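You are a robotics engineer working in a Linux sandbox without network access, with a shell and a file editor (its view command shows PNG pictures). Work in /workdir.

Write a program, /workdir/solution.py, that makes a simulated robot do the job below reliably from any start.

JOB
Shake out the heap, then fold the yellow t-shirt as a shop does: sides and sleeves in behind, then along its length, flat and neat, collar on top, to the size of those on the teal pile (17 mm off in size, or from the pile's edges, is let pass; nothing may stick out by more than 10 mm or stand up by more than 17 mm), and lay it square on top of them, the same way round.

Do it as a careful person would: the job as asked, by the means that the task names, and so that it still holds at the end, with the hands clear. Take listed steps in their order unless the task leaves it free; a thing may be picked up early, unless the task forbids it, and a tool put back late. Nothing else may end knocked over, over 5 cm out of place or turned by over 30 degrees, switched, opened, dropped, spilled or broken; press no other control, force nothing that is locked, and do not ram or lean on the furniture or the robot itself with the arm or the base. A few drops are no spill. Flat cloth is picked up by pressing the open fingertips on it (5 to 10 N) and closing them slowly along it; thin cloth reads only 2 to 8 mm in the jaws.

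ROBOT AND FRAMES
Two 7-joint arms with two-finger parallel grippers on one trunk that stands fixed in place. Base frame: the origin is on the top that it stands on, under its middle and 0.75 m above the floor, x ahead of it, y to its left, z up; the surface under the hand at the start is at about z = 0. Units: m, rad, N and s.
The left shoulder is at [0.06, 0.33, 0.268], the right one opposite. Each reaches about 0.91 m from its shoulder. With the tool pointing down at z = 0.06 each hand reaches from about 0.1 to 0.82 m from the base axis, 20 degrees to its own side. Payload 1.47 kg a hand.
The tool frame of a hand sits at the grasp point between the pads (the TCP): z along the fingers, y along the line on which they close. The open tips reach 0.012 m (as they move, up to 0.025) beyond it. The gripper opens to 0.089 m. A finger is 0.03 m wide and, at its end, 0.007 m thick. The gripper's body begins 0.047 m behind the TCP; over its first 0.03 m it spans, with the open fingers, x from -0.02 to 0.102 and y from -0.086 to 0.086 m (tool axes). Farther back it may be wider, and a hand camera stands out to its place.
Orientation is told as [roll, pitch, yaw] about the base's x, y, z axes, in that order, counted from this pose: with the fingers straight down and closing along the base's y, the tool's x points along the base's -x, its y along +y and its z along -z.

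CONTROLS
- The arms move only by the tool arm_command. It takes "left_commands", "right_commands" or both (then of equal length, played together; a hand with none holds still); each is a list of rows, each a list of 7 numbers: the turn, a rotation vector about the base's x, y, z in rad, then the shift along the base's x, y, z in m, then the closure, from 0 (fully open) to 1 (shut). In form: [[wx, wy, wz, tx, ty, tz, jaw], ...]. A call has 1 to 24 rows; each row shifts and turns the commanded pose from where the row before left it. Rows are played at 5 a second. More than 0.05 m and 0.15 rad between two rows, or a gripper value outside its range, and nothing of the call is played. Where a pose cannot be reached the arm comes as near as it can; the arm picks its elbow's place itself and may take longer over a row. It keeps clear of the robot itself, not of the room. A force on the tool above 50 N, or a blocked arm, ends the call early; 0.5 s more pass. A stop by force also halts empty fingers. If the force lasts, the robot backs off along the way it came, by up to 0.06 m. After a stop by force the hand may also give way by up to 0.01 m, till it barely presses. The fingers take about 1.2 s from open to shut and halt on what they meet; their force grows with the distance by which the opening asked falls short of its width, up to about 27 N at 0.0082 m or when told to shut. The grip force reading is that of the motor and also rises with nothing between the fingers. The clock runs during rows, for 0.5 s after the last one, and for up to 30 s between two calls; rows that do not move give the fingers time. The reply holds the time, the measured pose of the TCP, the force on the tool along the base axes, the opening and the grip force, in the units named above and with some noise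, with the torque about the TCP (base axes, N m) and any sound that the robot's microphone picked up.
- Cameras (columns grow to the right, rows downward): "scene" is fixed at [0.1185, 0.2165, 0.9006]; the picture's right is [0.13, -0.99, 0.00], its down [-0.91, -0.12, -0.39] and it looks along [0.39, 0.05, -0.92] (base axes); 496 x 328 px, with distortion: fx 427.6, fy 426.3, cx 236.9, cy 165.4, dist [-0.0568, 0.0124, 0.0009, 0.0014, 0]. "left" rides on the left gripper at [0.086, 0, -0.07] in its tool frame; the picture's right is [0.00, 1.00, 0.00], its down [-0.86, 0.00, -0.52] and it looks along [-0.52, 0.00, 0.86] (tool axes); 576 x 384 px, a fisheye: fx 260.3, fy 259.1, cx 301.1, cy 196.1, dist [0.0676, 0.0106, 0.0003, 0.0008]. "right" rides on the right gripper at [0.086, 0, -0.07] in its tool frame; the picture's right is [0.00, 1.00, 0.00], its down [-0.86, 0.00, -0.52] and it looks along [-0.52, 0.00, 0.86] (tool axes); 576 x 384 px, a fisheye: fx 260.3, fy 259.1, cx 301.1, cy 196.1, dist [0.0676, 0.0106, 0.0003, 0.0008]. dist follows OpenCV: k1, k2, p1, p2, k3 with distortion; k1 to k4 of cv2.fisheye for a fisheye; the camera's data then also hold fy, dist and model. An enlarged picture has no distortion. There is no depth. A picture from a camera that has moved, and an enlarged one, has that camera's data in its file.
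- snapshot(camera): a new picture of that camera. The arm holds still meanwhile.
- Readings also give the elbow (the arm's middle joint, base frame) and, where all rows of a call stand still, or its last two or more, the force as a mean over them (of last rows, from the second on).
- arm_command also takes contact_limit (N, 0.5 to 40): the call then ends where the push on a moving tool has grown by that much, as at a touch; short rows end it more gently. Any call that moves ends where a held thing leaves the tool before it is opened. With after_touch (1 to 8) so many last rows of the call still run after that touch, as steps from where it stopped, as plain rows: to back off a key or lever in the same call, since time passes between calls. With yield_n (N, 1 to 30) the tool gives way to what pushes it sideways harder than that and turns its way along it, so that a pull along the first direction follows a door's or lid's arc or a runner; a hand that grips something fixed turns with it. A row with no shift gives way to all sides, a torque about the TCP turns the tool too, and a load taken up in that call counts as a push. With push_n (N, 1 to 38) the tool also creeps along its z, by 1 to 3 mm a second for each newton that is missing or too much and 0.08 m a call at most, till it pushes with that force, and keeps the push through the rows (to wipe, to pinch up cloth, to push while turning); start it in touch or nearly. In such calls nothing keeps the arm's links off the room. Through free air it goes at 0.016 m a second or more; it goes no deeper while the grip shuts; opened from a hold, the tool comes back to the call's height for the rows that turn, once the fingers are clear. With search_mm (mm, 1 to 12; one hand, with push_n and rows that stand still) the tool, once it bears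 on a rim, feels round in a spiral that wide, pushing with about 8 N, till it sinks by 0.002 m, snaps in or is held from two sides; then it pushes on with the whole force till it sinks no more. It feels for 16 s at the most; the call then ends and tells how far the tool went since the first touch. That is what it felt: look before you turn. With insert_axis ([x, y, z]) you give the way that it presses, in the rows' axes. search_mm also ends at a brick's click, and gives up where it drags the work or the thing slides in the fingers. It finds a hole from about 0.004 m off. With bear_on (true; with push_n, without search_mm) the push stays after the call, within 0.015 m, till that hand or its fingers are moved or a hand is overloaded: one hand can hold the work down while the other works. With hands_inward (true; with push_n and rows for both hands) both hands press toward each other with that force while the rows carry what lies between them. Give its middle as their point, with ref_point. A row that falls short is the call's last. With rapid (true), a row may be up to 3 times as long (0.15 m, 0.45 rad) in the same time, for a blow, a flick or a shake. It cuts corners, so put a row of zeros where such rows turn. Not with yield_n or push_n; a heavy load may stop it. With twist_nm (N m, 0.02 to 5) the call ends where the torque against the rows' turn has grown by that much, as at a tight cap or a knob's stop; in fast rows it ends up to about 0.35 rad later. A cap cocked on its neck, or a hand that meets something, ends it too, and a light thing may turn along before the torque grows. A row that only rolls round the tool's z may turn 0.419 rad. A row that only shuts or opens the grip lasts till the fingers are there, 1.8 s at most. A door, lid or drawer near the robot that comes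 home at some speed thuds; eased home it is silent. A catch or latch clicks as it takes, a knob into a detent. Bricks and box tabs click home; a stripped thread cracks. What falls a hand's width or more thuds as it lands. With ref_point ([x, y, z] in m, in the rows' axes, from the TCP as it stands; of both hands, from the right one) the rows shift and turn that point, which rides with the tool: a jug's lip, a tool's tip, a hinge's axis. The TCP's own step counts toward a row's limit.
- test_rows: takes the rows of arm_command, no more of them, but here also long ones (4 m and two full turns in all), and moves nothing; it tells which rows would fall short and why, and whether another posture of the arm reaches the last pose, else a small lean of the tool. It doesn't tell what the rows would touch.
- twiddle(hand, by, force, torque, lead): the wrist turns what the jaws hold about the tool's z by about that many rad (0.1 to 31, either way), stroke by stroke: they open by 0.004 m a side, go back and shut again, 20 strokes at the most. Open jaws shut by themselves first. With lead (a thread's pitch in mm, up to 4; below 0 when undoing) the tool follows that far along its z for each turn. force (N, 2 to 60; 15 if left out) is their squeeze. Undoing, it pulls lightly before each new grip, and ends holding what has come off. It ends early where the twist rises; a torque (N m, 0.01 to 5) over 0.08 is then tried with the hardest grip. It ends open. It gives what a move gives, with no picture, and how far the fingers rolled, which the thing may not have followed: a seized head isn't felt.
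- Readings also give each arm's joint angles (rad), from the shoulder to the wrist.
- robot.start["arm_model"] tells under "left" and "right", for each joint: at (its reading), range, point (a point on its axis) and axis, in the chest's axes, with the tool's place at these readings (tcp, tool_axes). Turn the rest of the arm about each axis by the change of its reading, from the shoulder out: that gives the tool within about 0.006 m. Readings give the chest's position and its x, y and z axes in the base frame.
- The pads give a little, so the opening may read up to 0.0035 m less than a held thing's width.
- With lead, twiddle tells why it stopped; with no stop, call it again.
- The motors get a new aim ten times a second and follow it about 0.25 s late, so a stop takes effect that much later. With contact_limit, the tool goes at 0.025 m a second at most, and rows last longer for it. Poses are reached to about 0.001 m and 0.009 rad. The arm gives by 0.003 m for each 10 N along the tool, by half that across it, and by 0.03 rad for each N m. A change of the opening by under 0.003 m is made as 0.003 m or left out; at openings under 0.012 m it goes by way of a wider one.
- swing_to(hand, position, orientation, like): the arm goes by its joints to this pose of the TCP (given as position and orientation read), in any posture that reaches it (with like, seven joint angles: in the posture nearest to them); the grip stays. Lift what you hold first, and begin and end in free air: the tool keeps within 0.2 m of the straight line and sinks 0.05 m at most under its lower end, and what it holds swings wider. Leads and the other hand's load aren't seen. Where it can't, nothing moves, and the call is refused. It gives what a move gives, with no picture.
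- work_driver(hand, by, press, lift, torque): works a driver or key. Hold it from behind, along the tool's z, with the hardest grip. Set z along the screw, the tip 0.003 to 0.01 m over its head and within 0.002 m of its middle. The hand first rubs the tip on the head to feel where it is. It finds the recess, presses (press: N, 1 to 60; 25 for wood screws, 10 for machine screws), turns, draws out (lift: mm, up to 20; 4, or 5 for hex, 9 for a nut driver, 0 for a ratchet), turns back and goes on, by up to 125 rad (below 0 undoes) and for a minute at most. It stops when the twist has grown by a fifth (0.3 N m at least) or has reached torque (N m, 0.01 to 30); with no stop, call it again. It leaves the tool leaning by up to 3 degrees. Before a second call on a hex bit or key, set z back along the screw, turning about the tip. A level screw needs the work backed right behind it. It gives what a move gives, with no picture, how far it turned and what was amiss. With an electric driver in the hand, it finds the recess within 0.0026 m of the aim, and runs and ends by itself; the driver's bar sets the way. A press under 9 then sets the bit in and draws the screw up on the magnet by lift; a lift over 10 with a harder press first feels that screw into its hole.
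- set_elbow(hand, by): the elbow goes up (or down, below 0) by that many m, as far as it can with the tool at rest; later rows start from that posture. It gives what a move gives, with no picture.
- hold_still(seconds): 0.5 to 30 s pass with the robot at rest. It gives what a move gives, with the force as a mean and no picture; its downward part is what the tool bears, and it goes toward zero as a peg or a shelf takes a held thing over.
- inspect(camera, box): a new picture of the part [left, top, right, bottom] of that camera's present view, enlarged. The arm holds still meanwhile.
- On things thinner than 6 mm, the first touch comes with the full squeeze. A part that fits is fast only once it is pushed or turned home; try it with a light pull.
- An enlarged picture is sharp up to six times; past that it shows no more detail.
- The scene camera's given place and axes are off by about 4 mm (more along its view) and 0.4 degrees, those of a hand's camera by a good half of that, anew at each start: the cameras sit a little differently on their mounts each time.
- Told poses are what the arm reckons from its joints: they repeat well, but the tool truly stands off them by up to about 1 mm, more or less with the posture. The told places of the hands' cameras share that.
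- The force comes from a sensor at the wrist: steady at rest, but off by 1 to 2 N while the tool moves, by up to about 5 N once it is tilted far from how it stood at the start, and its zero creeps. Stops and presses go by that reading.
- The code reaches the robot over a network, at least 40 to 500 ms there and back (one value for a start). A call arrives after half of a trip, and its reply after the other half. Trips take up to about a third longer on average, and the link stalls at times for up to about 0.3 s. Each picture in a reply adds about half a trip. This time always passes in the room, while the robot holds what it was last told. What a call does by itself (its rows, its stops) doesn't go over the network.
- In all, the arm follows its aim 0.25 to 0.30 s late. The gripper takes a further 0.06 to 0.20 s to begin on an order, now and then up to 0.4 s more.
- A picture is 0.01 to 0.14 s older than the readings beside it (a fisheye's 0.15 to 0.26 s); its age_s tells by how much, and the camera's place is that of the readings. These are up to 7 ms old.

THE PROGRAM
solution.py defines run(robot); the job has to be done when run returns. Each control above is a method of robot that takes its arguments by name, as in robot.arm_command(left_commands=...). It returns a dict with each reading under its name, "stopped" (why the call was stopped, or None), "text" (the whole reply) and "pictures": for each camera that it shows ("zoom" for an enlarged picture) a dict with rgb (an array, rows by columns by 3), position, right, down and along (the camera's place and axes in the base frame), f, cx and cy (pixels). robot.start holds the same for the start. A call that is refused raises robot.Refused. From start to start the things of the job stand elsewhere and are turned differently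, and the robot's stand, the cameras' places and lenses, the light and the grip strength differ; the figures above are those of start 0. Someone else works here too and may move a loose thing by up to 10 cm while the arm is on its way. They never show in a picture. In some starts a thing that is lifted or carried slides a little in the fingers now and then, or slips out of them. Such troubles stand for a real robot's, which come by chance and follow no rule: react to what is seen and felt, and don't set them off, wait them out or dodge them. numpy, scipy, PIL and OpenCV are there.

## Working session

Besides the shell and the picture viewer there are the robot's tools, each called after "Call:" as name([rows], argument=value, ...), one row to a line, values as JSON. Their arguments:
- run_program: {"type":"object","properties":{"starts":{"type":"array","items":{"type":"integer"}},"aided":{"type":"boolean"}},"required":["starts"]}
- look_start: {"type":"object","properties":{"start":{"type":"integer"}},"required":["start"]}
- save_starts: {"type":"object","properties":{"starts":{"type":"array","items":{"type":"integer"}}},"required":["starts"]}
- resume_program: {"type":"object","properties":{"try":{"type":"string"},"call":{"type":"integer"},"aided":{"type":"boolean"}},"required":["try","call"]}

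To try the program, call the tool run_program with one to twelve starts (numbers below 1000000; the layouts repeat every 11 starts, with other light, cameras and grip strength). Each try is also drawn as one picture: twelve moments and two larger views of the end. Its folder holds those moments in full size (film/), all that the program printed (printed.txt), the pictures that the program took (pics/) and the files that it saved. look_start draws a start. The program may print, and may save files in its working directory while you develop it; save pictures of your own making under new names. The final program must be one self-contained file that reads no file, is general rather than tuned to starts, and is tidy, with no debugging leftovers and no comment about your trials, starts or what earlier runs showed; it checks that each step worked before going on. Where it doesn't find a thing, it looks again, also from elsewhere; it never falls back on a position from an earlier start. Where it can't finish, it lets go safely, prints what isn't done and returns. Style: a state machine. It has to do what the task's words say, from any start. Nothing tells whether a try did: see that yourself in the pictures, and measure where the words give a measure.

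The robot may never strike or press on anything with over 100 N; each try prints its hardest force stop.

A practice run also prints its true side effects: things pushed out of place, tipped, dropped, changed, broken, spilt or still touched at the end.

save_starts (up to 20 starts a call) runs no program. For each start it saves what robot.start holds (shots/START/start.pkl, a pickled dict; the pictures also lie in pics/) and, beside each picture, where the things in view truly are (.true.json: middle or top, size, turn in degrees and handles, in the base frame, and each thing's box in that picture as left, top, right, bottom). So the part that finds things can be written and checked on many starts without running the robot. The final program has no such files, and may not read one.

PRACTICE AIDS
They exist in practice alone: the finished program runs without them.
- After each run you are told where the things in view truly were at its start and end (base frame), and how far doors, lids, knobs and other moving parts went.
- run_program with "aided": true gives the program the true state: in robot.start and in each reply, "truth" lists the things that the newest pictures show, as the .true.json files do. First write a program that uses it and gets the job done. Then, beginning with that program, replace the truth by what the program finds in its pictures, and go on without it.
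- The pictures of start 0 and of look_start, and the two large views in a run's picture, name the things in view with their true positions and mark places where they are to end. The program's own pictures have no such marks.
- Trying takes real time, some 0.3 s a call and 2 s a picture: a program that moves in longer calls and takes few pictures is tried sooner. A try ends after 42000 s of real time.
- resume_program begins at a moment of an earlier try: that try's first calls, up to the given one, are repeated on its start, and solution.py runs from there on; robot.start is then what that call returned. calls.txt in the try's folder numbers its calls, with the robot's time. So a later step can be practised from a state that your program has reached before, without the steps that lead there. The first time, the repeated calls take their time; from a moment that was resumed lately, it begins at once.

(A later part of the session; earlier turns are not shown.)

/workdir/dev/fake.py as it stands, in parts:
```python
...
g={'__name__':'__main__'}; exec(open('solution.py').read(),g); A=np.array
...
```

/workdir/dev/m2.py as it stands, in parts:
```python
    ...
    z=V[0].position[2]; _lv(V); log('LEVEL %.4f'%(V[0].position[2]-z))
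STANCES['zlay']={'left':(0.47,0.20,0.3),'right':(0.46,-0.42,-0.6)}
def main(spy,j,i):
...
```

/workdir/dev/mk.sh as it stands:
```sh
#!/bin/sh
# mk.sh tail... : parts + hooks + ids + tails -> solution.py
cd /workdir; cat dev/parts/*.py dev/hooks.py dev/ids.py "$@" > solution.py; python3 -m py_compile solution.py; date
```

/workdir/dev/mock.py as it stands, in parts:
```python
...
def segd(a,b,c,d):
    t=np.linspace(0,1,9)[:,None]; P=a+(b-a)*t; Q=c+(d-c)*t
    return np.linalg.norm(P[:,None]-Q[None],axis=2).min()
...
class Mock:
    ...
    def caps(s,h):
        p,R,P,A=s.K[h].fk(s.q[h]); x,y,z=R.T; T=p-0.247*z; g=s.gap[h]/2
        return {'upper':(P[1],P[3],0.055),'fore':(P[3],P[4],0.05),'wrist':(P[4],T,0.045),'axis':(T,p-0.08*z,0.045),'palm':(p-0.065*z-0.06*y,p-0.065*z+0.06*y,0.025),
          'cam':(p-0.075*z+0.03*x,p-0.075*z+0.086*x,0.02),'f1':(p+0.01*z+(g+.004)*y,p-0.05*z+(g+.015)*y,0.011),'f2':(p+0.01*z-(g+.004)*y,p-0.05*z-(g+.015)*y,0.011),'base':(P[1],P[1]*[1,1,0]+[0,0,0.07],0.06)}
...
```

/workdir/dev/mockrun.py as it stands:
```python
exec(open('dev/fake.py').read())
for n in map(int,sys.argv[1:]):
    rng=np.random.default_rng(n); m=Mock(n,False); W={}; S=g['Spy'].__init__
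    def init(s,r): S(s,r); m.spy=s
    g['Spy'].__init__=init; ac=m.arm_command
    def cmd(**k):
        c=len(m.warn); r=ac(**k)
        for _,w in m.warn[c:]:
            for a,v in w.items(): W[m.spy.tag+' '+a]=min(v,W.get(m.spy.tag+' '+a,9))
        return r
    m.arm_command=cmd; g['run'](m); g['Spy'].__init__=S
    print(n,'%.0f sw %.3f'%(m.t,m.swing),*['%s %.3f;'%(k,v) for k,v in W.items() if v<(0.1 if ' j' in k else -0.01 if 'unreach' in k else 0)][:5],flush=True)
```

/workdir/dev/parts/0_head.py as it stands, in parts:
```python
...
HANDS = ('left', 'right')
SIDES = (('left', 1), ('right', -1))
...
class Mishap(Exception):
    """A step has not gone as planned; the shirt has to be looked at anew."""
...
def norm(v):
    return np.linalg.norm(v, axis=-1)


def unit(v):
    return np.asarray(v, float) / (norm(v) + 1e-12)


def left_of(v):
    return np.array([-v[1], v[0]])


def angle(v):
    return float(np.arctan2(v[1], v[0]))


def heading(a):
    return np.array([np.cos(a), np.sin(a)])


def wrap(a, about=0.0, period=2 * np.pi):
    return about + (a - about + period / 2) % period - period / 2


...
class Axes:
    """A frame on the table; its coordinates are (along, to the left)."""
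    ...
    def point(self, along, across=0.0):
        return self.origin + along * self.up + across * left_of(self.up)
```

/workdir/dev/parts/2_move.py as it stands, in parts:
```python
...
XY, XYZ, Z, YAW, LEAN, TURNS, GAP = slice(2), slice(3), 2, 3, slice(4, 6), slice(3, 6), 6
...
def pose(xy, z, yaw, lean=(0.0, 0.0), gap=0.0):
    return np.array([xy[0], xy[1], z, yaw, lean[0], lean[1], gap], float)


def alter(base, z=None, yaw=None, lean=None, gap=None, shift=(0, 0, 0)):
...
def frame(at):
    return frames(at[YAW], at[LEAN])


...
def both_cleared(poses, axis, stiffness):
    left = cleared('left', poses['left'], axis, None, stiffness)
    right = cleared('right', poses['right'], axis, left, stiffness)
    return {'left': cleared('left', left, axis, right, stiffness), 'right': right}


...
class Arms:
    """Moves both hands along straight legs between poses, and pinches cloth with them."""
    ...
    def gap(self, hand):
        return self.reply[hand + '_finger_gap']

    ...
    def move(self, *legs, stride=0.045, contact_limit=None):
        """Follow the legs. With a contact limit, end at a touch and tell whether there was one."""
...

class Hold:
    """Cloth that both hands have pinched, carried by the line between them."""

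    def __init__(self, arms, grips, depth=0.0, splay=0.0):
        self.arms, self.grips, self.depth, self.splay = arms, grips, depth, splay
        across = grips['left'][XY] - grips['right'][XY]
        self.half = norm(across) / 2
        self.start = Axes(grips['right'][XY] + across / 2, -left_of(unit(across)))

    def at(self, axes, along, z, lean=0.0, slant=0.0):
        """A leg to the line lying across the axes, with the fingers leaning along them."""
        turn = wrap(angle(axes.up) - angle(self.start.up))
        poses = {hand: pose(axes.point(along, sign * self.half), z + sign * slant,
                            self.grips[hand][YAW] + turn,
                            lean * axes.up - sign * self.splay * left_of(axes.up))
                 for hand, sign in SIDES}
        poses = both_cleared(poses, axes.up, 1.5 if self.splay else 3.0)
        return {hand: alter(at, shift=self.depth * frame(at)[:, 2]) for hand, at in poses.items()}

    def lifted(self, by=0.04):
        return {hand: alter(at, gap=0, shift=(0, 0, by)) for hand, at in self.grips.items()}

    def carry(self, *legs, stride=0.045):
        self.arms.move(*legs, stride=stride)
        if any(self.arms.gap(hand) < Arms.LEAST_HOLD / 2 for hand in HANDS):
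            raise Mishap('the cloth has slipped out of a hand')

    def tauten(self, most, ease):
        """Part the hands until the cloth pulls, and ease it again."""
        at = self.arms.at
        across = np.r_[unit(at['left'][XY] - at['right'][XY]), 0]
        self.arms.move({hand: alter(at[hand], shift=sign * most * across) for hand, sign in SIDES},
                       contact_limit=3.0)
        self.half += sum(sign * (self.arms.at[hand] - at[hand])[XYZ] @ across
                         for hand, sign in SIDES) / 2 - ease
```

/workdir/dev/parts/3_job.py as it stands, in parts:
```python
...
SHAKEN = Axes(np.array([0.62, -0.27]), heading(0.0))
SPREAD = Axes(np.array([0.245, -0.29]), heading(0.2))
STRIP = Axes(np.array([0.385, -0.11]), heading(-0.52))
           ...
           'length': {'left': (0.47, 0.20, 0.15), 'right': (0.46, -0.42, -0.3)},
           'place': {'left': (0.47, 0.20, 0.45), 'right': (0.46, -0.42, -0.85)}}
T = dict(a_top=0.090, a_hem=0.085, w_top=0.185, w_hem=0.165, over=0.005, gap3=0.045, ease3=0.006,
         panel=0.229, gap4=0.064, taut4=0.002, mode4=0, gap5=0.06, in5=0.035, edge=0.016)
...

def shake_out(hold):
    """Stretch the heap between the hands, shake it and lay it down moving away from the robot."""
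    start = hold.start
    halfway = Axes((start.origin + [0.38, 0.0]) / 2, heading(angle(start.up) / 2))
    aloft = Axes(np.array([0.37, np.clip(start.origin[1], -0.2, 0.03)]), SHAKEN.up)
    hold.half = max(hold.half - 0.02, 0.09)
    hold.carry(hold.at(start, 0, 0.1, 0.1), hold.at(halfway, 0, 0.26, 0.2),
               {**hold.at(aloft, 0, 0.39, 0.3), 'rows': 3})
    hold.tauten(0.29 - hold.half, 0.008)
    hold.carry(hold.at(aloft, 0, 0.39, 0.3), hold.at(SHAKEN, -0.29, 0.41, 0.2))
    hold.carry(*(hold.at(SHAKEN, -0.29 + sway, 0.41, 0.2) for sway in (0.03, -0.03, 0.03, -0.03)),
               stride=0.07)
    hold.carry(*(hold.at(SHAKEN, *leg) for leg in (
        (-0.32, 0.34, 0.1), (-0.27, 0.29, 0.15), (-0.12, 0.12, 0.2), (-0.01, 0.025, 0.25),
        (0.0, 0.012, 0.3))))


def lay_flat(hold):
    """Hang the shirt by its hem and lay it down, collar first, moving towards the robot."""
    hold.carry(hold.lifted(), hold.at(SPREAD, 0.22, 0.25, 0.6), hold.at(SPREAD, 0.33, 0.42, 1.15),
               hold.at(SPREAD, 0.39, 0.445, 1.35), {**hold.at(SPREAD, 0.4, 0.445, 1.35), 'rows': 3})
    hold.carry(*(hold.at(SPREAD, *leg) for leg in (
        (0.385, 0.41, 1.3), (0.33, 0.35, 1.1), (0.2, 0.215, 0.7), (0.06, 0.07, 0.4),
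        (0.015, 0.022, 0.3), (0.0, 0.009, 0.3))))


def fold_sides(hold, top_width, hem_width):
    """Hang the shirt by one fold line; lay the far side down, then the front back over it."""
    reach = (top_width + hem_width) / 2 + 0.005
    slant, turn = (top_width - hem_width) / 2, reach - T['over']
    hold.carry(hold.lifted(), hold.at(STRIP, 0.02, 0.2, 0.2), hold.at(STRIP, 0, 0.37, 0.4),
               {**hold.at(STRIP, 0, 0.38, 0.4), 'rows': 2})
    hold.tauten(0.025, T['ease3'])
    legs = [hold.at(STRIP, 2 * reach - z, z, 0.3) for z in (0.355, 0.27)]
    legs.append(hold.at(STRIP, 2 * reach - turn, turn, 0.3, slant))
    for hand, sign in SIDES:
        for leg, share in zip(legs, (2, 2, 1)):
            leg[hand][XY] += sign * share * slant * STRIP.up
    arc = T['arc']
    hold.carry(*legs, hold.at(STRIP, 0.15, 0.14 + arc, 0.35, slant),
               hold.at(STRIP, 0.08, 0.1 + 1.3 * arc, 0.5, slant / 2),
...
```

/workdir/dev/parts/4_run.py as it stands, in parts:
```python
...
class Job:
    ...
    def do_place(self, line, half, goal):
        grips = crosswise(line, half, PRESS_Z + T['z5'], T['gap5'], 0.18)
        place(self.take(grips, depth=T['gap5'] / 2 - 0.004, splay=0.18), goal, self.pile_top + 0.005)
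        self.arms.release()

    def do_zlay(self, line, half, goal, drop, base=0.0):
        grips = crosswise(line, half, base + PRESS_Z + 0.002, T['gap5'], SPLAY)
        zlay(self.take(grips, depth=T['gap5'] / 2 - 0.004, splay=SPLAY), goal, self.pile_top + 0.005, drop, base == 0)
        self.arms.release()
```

```bash
cd /workdir; sed -i "s/{'left':(0.47,0.20,0.3),'right':(0.46,-0.42,-0.6)}/{'left':(0.47,0.20,0.8),'right':(0.46,-0.42,-1.15)}/" dev/m2.py; sed -i "s/(0.47, 0.20, 0.45), 'right': (0.46, -0.42, -0.85)/(0.47, 0.20, 0.5), 'right': (0.46, -0.42, -1.0)/" dev/parts/3_job.py; dev/mk.sh dev/m2.py; (python3 dev/mockrun.py 0 2 4 6 8 10 > /tmp/a & python3 dev/mockrun.py 1 3 5 7 9 11 >/tmp/b; wait); cat /tmp/a /tmp/b | cut -c1-250;  TAGS=length ONLY=length python3 dev/swv.py 1 3 5 7 9 11 | head -3 | cut -c1-330
```

```text
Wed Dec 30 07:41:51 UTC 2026
0 186 sw 0.066 place arms cam/axis -0.010;
2 184 sw 0.073 place arms cam/axis -0.003;
4 187 sw 0.065
6 188 sw 0.066 sides left f2 wall -0.007; sides left f1 wall -0.003; place arms cam/axis -0.010;
8 185 sw 0.065
10 185 sw 0.066 place arms cam/axis -0.037; place arms cam/palm -0.021;
1 179 sw 0.074 zlay arms cam/axis -0.009;
3 173 sw 0.068 zlay arms cam/axis -0.004;
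5 174 sw 0.067
7 176 sw 0.071 zlay arms cam/axis -0.003;
9 175 sw 0.066 zlay arms cam/axis -0.007;
11 179 sw 0.068 zlay arms cam/axis -0.009;
length best 0.9 -1.2 arms 0.013 l lim 0.35 jump 0.43 room 0.024 wind 0.3 r lim 0.52 jump 0.86 room 0.023 wind 1.1 | L [-0. -0. -0.  0.  0.  0.  0.  0. -0.] R [ 0.  -0.3 -0.8 -1.  -1.  -1.  -1.  -1.  -1. ]
   left lim [0.16 0.41 0.49 0.5  0.47 0.4  0.36 0.35 0.21] jump [0.6  0.34 0.28 0.43 0.34 0.29 0.39 0.43 0.35] room [0.04 0.05 0.05 0.05 0.05 0.05 0.05 0.02 0.  ] wind [2.17 2.06 1.9  1.53 1.03 0.64 0.38 0.32 0.98]
   right lim [ 0.52  0.42 -0.35 -0.35 -2.68 -2.8  -2.81 -0.8   0.14] jump [0.86 0.41 0.57 0.59 0.89 0.64 0.8  0.6  0.29] room [ 0.02 -0.01 -0.02 -0.01 -0.01 -0.   -0.04  0.04 -0.03] wind [1.13 1.82 2.81 2.69 3.25 2.92 2.71 3.48 1.98]
```

```bash
cd /workdir; sed -i "s/T\['gap5'\], 0.18)/T['gap5'], SPLAY)/; s/splay=0.18), goal/splay=0.22), goal/; s/splay=SPLAY), goal, self.pile_top + 0.005, drop/splay=0.16), goal, self.pile_top + 0.005, drop/" dev/parts/4_run.py; dev/mk.sh dev/m2.py; cat > /tmp/d.py <<'EOF'
exec(open('dev/fake.py').read())
rng=np.random.default_rng(10); m=Mock(10,False); S=g['Spy'].__init__
def init(s,r): S(s,r); m.spy=s
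g['Spy'].__init__=init
def rd():
    if m.spy.tag=='place':
        C={h:m.caps(h) for h in m.K}; a,b,r=C['left']['cam']; c,d,r2=C['right']['axis']; D=segd(a,b,c,d)-r-r2
        if D<0: print(round(D,3),*[(np.round(m.cmd[h][0],2),np.round(m.cmd[h][1][:2,2],2)) for h in m.K])
m.row_done=rd; g['run'](m)
EOF
python3 /tmp/d.py | sed 's/array//g'
```

```text
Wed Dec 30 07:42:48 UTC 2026
-0.004 (([ 0.34, -0.14,  0.23]), ([0.28, 0.09])) (([ 0.43, -0.22,  0.23]), ([-0.01,  0.34]))
-0.013 (([ 0.33, -0.12,  0.23]), ([0.25, 0.07])) (([ 0.4 , -0.2 ,  0.23]), ([0.  , 0.33]))
-0.021 (([ 0.32, -0.1 ,  0.24]), ([0.22, 0.05])) (([ 0.38, -0.18,  0.24]), ([0.01, 0.32]))
-0.028 (([ 0.31, -0.07,  0.24]), ([0.19, 0.03])) (([ 0.36, -0.16,  0.24]), ([0.01, 0.31]))
-0.032 (([ 0.3 , -0.05,  0.24]), ([0.16, 0.01])) (([ 0.33, -0.13,  0.24]), ([0.02, 0.3 ]))
-0.035 (([ 0.29, -0.03,  0.24]), ([ 0.12, -0.01])) (([ 0.31, -0.11,  0.24]), ([0.03, 0.3 ]))
-0.035 (([ 0.28, -0.  ,  0.25]), ([ 0.09, -0.03])) (([ 0.29, -0.09,  0.25]), ([0.03, 0.29]))
-0.033 (([0.27, 0.02, 0.25]), ([ 0.06, -0.05])) (([ 0.26, -0.07,  0.25]), ([0.04, 0.28]))
-0.028 (([0.26, 0.04, 0.25]), ([ 0.03, -0.07])) (([ 0.24, -0.05,  0.25]), ([0.04, 0.27]))
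-0.021 (([0.24, 0.07, 0.25]), ([-0.  , -0.09])) (([ 0.22, -0.03,  0.25]), ([0.05, 0.26]))
-0.013 (([0.23, 0.09, 0.25]), ([-0.04, -0.11])) (([ 0.19, -0.01,  0.25]), ([0.06, 0.25]))
-0.004 (([0.22, 0.11, 0.26]), ([-0.07, -0.13])) (([0.17, 0.01, 0.26]), ([0.06, 0.24]))
```

```bash
cd /workdir; python3 - <<'EOF'
p='dev/parts/2_move.py'; s=open(p).read()
i=s.index("class Hold:"); k=s.index("    def tauten(")
s=s[:i]+'''class Hold:
    """Cloth that both hands have pinched, carried by the line between them.

    The line runs along the top of the pinched ridge, which lies `depth` inside the jaws."""

    def __init__(self, arms, grips, depth=0.0, splay=0.0):
        self.arms, self.grips, self.depth, self.splay = arms, grips, depth, splay
        across = grips['left'][XY] - grips['right'][XY]
        self.half = norm(across) / 2
        self.start = Axes(grips['right'][XY] + across / 2, -left_of(unit(across)))
        self.line = None

    def _poses(self, line):
        x, y, bearing, z, lean, slant = line
        axes = Axes(np.array([x, y]), heading(bearing))
        poses = {hand: pose(axes.point(0, sign * self.half), z + sign * slant,
                            self.grips[hand][YAW] + bearing - angle(self.start.up),
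                            lean * axes.up - sign * self.splay * left_of(axes.up))
                 for hand, sign in SIDES}
        poses = both_cleared(poses, axes.up, 1.5 if self.splay else 3.0)
        return {hand: alter(at, shift=self.depth * frame(at)[:, 2]) for hand, at in poses.items()}

    def carry(self, *stops, stride=0.045):
        """Go from stop to stop: axes, the place along them, the height, the fingers' lean along
        them and, if any, by how much the left hand is higher than the middle."""
        legs = []
        if self.line is None:
            legs.append({hand: alter(at, gap=0, shift=(0, 0, 0.035)) for hand, at in self.grips.items()})
            self.line = np.r_[self.start.origin, angle(self.start.up),
                              self.grips['left'][Z] + 0.035 + self.depth, 0, 0]
        for axes, along, z, lean, *slant in stops:
            line = np.r_[axes.point(along), wrap(angle(axes.up), self.line[2]), z, lean, slant or 0]
            parts = int(abs(line[2] - self.line[2]) / 0.38) + 1
            legs += [self._poses(way) for way in np.linspace(self.line, line, parts + 1)[1:]]
            self.line = line
        self.arms.move(*legs, stride=stride)
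        if any(self.arms.gap(hand) < Arms.LEAST_HOLD / 2 for hand in HANDS):
            raise Mishap('the cloth has slipped out of a hand')

'''+s[k:]
open(p,'w').write(s)
p='dev/parts/3_job.py'; s=open(p).read()
i=s.index("def shake_out(")
s=s[:i]+'''def shake_out(hold):
    """Stretch the heap between the hands, shake it and lay it down moving away from the robot."""
    start = hold.start
    halfway = Axes((start.origin + [0.38, 0.0]) / 2, heading(angle(start.up) / 2))
    aloft = (Axes(np.array([0.37, np.clip(start.origin[1], -0.2, 0.03)]), SHAKEN.up), 0, 0.39, 0.3)
    hold.half = max(hold.half - 0.02, 0.09)
    hold.carry((start, 0, 0.1, 0.1), (halfway, 0, 0.26, 0.2), aloft)
    hold.tauten(0.29 - hold.half, 0.008)
    hold.carry(aloft, (SHAKEN, -0.29, 0.41, 0.2))
    hold.carry(*((SHAKEN, -0.29 + sway, 0.41, 0.2) for sway in (0.03, -0.03, 0.03, -0.03)), stride=0.07)
    hold.carry((SHAKEN, -0.32, 0.34, 0.1), (SHAKEN, -0.27, 0.29, 0.15), (SHAKEN, -0.12, 0.12, 0.2),
               (SHAKEN, -0.01, 0.025, 0.25), (SHAKEN, 0, 0.012, 0.3))


def lay_flat(hold):
    """Hang the shirt by its hem and lay it down, collar first, moving towards the robot."""
    hold.carry((SPREAD, 0.22, 0.25, 0.6), (SPREAD, 0.33, 0.42, 1.15), (SPREAD, 0.39, 0.445, 1.35),
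               *[(SPREAD, 0.4, 0.445, 1.35)] * 3)
    hold.carry((SPREAD, 0.385, 0.41, 1.3), (SPREAD, 0.33, 0.35, 1.1), (SPREAD, 0.2, 0.215, 0.7),
               (SPREAD, 0.06, 0.07, 0.4), (SPREAD, 0.015, 0.022, 0.3), (SPREAD, 0, 0.009, 0.3))


def fold_sides(hold, top_width, hem_width):
    """Hang the shirt by one fold line; lay the far side down, then the front back over it."""
    reach = (top_width + hem_width) / 2 + 0.005
    slant, turn, arc = (top_width - hem_width) / 2, reach - T['over'], T['arc']
    hold.carry((STRIP, 0.02, 0.2, 0.2), (STRIP, 0, 0.37, 0.4), *[(STRIP, 0, 0.38, 0.4)] * 2)
    hold.tauten(0.025, T['ease3'])

    def askew(along, by):
        return Axes(STRIP.point(along), heading(angle(STRIP.up) - by / hold.half)), 0

    hold.carry(*((*askew(2 * reach - z, 2 * slant), z, 0.3) for z in (0.355, 0.27)),
               (*askew(2 * reach - turn, slant), turn, 0.3, slant), (STRIP, 0.15, 0.14 + arc, 0.35, slant),
               (STRIP, 0.08, 0.1 + 1.3 * arc, 0.5, slant / 2), (STRIP, 0.02, 0.045 + arc, 0.6),
               (STRIP, 0, 0.012 + 0.82 * hold.depth, 0.6))


def fold_length(hold):
    """Raise the strip by its middle till the hem swings under, and lay it down, fold last."""
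    start, high = hold.start, T['z4']
    hold.half += T['taut4']
    hold.carry((start, 0.06, 0.12, 0.2), (start, 0.13, high - 0.02, 0.3), (start, 0.09, high, 0.3),
               (start, 0.02, high - 0.015, 0.3), (start, -0.06, 0.135, 0.4), (start, -0.12, 0.06, 0.5),
               (start, -0.145, 0.014 + 0.9 * hold.depth, 0.5))


def place(hold, goal, top):
    """Hang the packet by its collar end and lay it, fold first, on a surface at this height."""
    start = hold.start
    hold.carry((start, -0.08, 0.14, 0.2), (start, -0.14, 0.235, 0.3), *[(goal, -0.2, top + 0.228, 0)] * 2)
    hold.carry((goal, -0.19, top + 0.203, 0), (goal, -0.1, top + 0.118, -0.1),
               (goal, -0.03, top + 0.048, 0.7 * T['lean5']), (goal, 0, top + 0.016 + 0.9 * hold.depth, T['lean5']))


def zlay(hold, goal, top, drop):
    """Hang the strip by its shoulders; lay its lower half out on the pile and the upper back over it."""
    start, k = hold.start, 2 * T['reach5']
    halfway = Axes(np.array([0.36, -0.03]), unit(start.up + goal.up))
    high, turn = drop + 0.018, k / 2 - T['over5']
    hold.carry((start, -0.12, 0.19, 0.3), (start, -0.24, 0.37, 0.7), (halfway, 0, top + high, 0.3),
               *[(goal, high - k, top + high, 0.2)] * 3)
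    hold.carry((goal, drop - 0.03 - k, top + drop - 0.03, 0.1), (goal, turn - k, top + turn, 0),
               (goal, -0.17, top + 0.18, 0), (goal, -0.1, top + 0.135, -0.1),
               (goal, -0.03, top + 0.065, 0.7 * T['lean5']), (goal, 0, top + 0.02 + 0.9 * hold.depth, T['lean5']))


'''
open(p,'w').write(s)
p='dev/parts/4_run.py'; s=open(p).read()
s=s.replace(", drop, base == 0)",", drop)")
open(p,'w').write(s)
EOF
dev/mk.sh dev/m2.py; (python3 dev/mockrun.py 0 2 4 6 8 10 > /tmp/a & python3 dev/mockrun.py 1 3 5 7 9 11 >/tmp/b; wait); cat /tmp/a /tmp/b | cut -c1-250
```

```text
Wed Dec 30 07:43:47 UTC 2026
0 189 sw 0.065
2 186 sw 0.073
4 191 sw 0.064
6 190 sw 0.066 sides left f2 wall -0.007; sides left f1 wall -0.004;
8 185 sw 0.065
10 188 sw 0.065
MISHAP length 94 Mishap('an arm cannot reach its way')
1 142 sw 0.070 sides left j7 -0.589; pile1 left j7 -1.757; length left j7 -1.441; length left unreachable -0.988; length left j6 -1.246;
3 175 sw 0.066 zlay arms cam/axis -0.004;
MISHAP pile1 72 AssertionError(('swing', 'left', np.float64(0.3295178105275864)))
5 116 sw 0.065 sides left j7 -0.599; sides left jump -0.024; pile1 left j7 -1.608;
MISHAP length 93 Mishap('an arm cannot reach its way')
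7 140 sw 0.067 sides left j7 -1.366; pile1 left j7 -1.757; length left j7 -1.291; length left unreachable -0.563; length left j6 -0.008;
MISHAP length 93 Mishap('an arm cannot reach its way')
9 141 sw 0.065 sides left j7 -0.595; sides left jump -0.066; pile1 left j7 -1.757; length left j7 -1.236; length left unreachable -0.384;
MISHAP length 94 Mishap('an arm cannot reach its way')
11 143 sw 0.066 sides left j7 -0.916; sides left jump -0.046; pile1 left j7 -1.757; length left j7 -1.378; length left unreachable -0.969;
```

```bash
cd /workdir; (TAGS=sides ONLY=sides python3 dev/swv.py 1 3 5 7 9 11 0 2 4 6 8 10 | head -3 > /tmp/a 2>&1 & ONLY=shake,flat,length python3 dev/swv.py 1 3 5 7 9 11 13 15 17 19 >/tmp/b 2>&1; wait); cat /tmp/a /tmp/b | cut -c1-330
```

```text
sides best 0.0 0.6 arms 0.124 l lim 0.35 jump 0.67 room 0.073 wind 1.7 r lim 0.50 jump 0.28 room 0.113 wind 0.3 | L [-1.  -1.  -1.  -1.   0.5  0.2 -1.  -1.  -1. ] R [0.5 0.5 0.5 0.5 0.5 0.5 0.5 0.5 0.5]
   left lim [-1.89 -1.69 -1.68 -1.36  0.35  0.73  0.64 -1.69 -1.67] jump [1.4  1.1  0.88 0.81 0.67 0.79 1.4  1.41 1.42] room [0.09 0.07 0.07 0.07 0.07 0.07 0.07 0.07 0.09] wind [4.94 4.58 0.54 0.77 1.65 1.8  1.8  3.69 3.65]
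   right lim [0.57 0.54 0.51 0.5  0.5  0.5  0.5  0.5  0.5 ] jump [0.2  0.22 0.21 0.21 0.24 0.27 0.28 0.28 0.27] room [0.15 0.16 0.16 0.16 0.16 0.15 0.11 0.07 0.03] wind [1.56 1.42 1.29 1.15 0.79 0.47 0.29 0.52 0.78]
shake best -0.9 0.3 arms 0.007 l lim 0.36 jump 0.40 room 0.008 wind 1.8 r lim 0.31 jump 0.38 room 0.110 wind 1.1 | L [-0.2  0.1 -1.  -1.  -0.7 -0.5 -0.3 -0.2 -0. ] R [-0.3  0.1  0.1  0.1  0.1  0.1 -0.1 -0.  -0.4]
flat best 0.3 -1.2 arms 0.156 l lim 1.03 jump 0.23 room 0.090 wind 0.2 r lim 0.57 jump 0.45 room 0.151 wind 1.2 | L [-0.9  0.9  0.9  0.9  0.9  0.9  0.9  0.9  0.9] R [ 0.9  0.9  0.9  0.9  0.8  0.8  0.9  0.3 -1. ]
length best 0.3 -1.2 arms 0.016 l lim 0.42 jump 0.34 room 0.042 wind 1.1 r lim 0.54 jump 0.27 room 0.027 wind 0.4 | L [-1.  -1.   0.   0.6  0.6  0.6  0.6  0.4 -0.2] R [ 0.6  0.3  0.  -0.2 -0.4 -1.  -1.  -1.  -1. ]
```

```bash
cd /workdir; ls dev dev/parts; wc -l dev/parts/*.py dev/m2.py
```

```text
dev:
armconst.py
base.py
cam.py
ctl.pkl
dry.py
e1.py
e2.py
e3.py
env.py
fake.py
fitctl.py
fitctl2.py
hooks.py
ids.py
kin.py
lib1.py
m1.py
m2.py
mk.sh
mock.py
mockrun.py
mont.py
mot.py
nth.sh
orth.py
parts
pics.sh
qs.sh
smoke.py
sv.py
swv.py
t1.py
t2.py
t3.py
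t4.py
t5.py
tp.py
ws.py

dev/parts:
0_head.py
1_see.py
2_move.py
3_job.py
4_run.py
   72 dev/parts/0_head.py
  312 dev/parts/1_see.py
  323 dev/parts/2_move.py
  108 dev/parts/3_job.py
  133 dev/parts/4_run.py
   55 dev/m2.py
 1003 total
```

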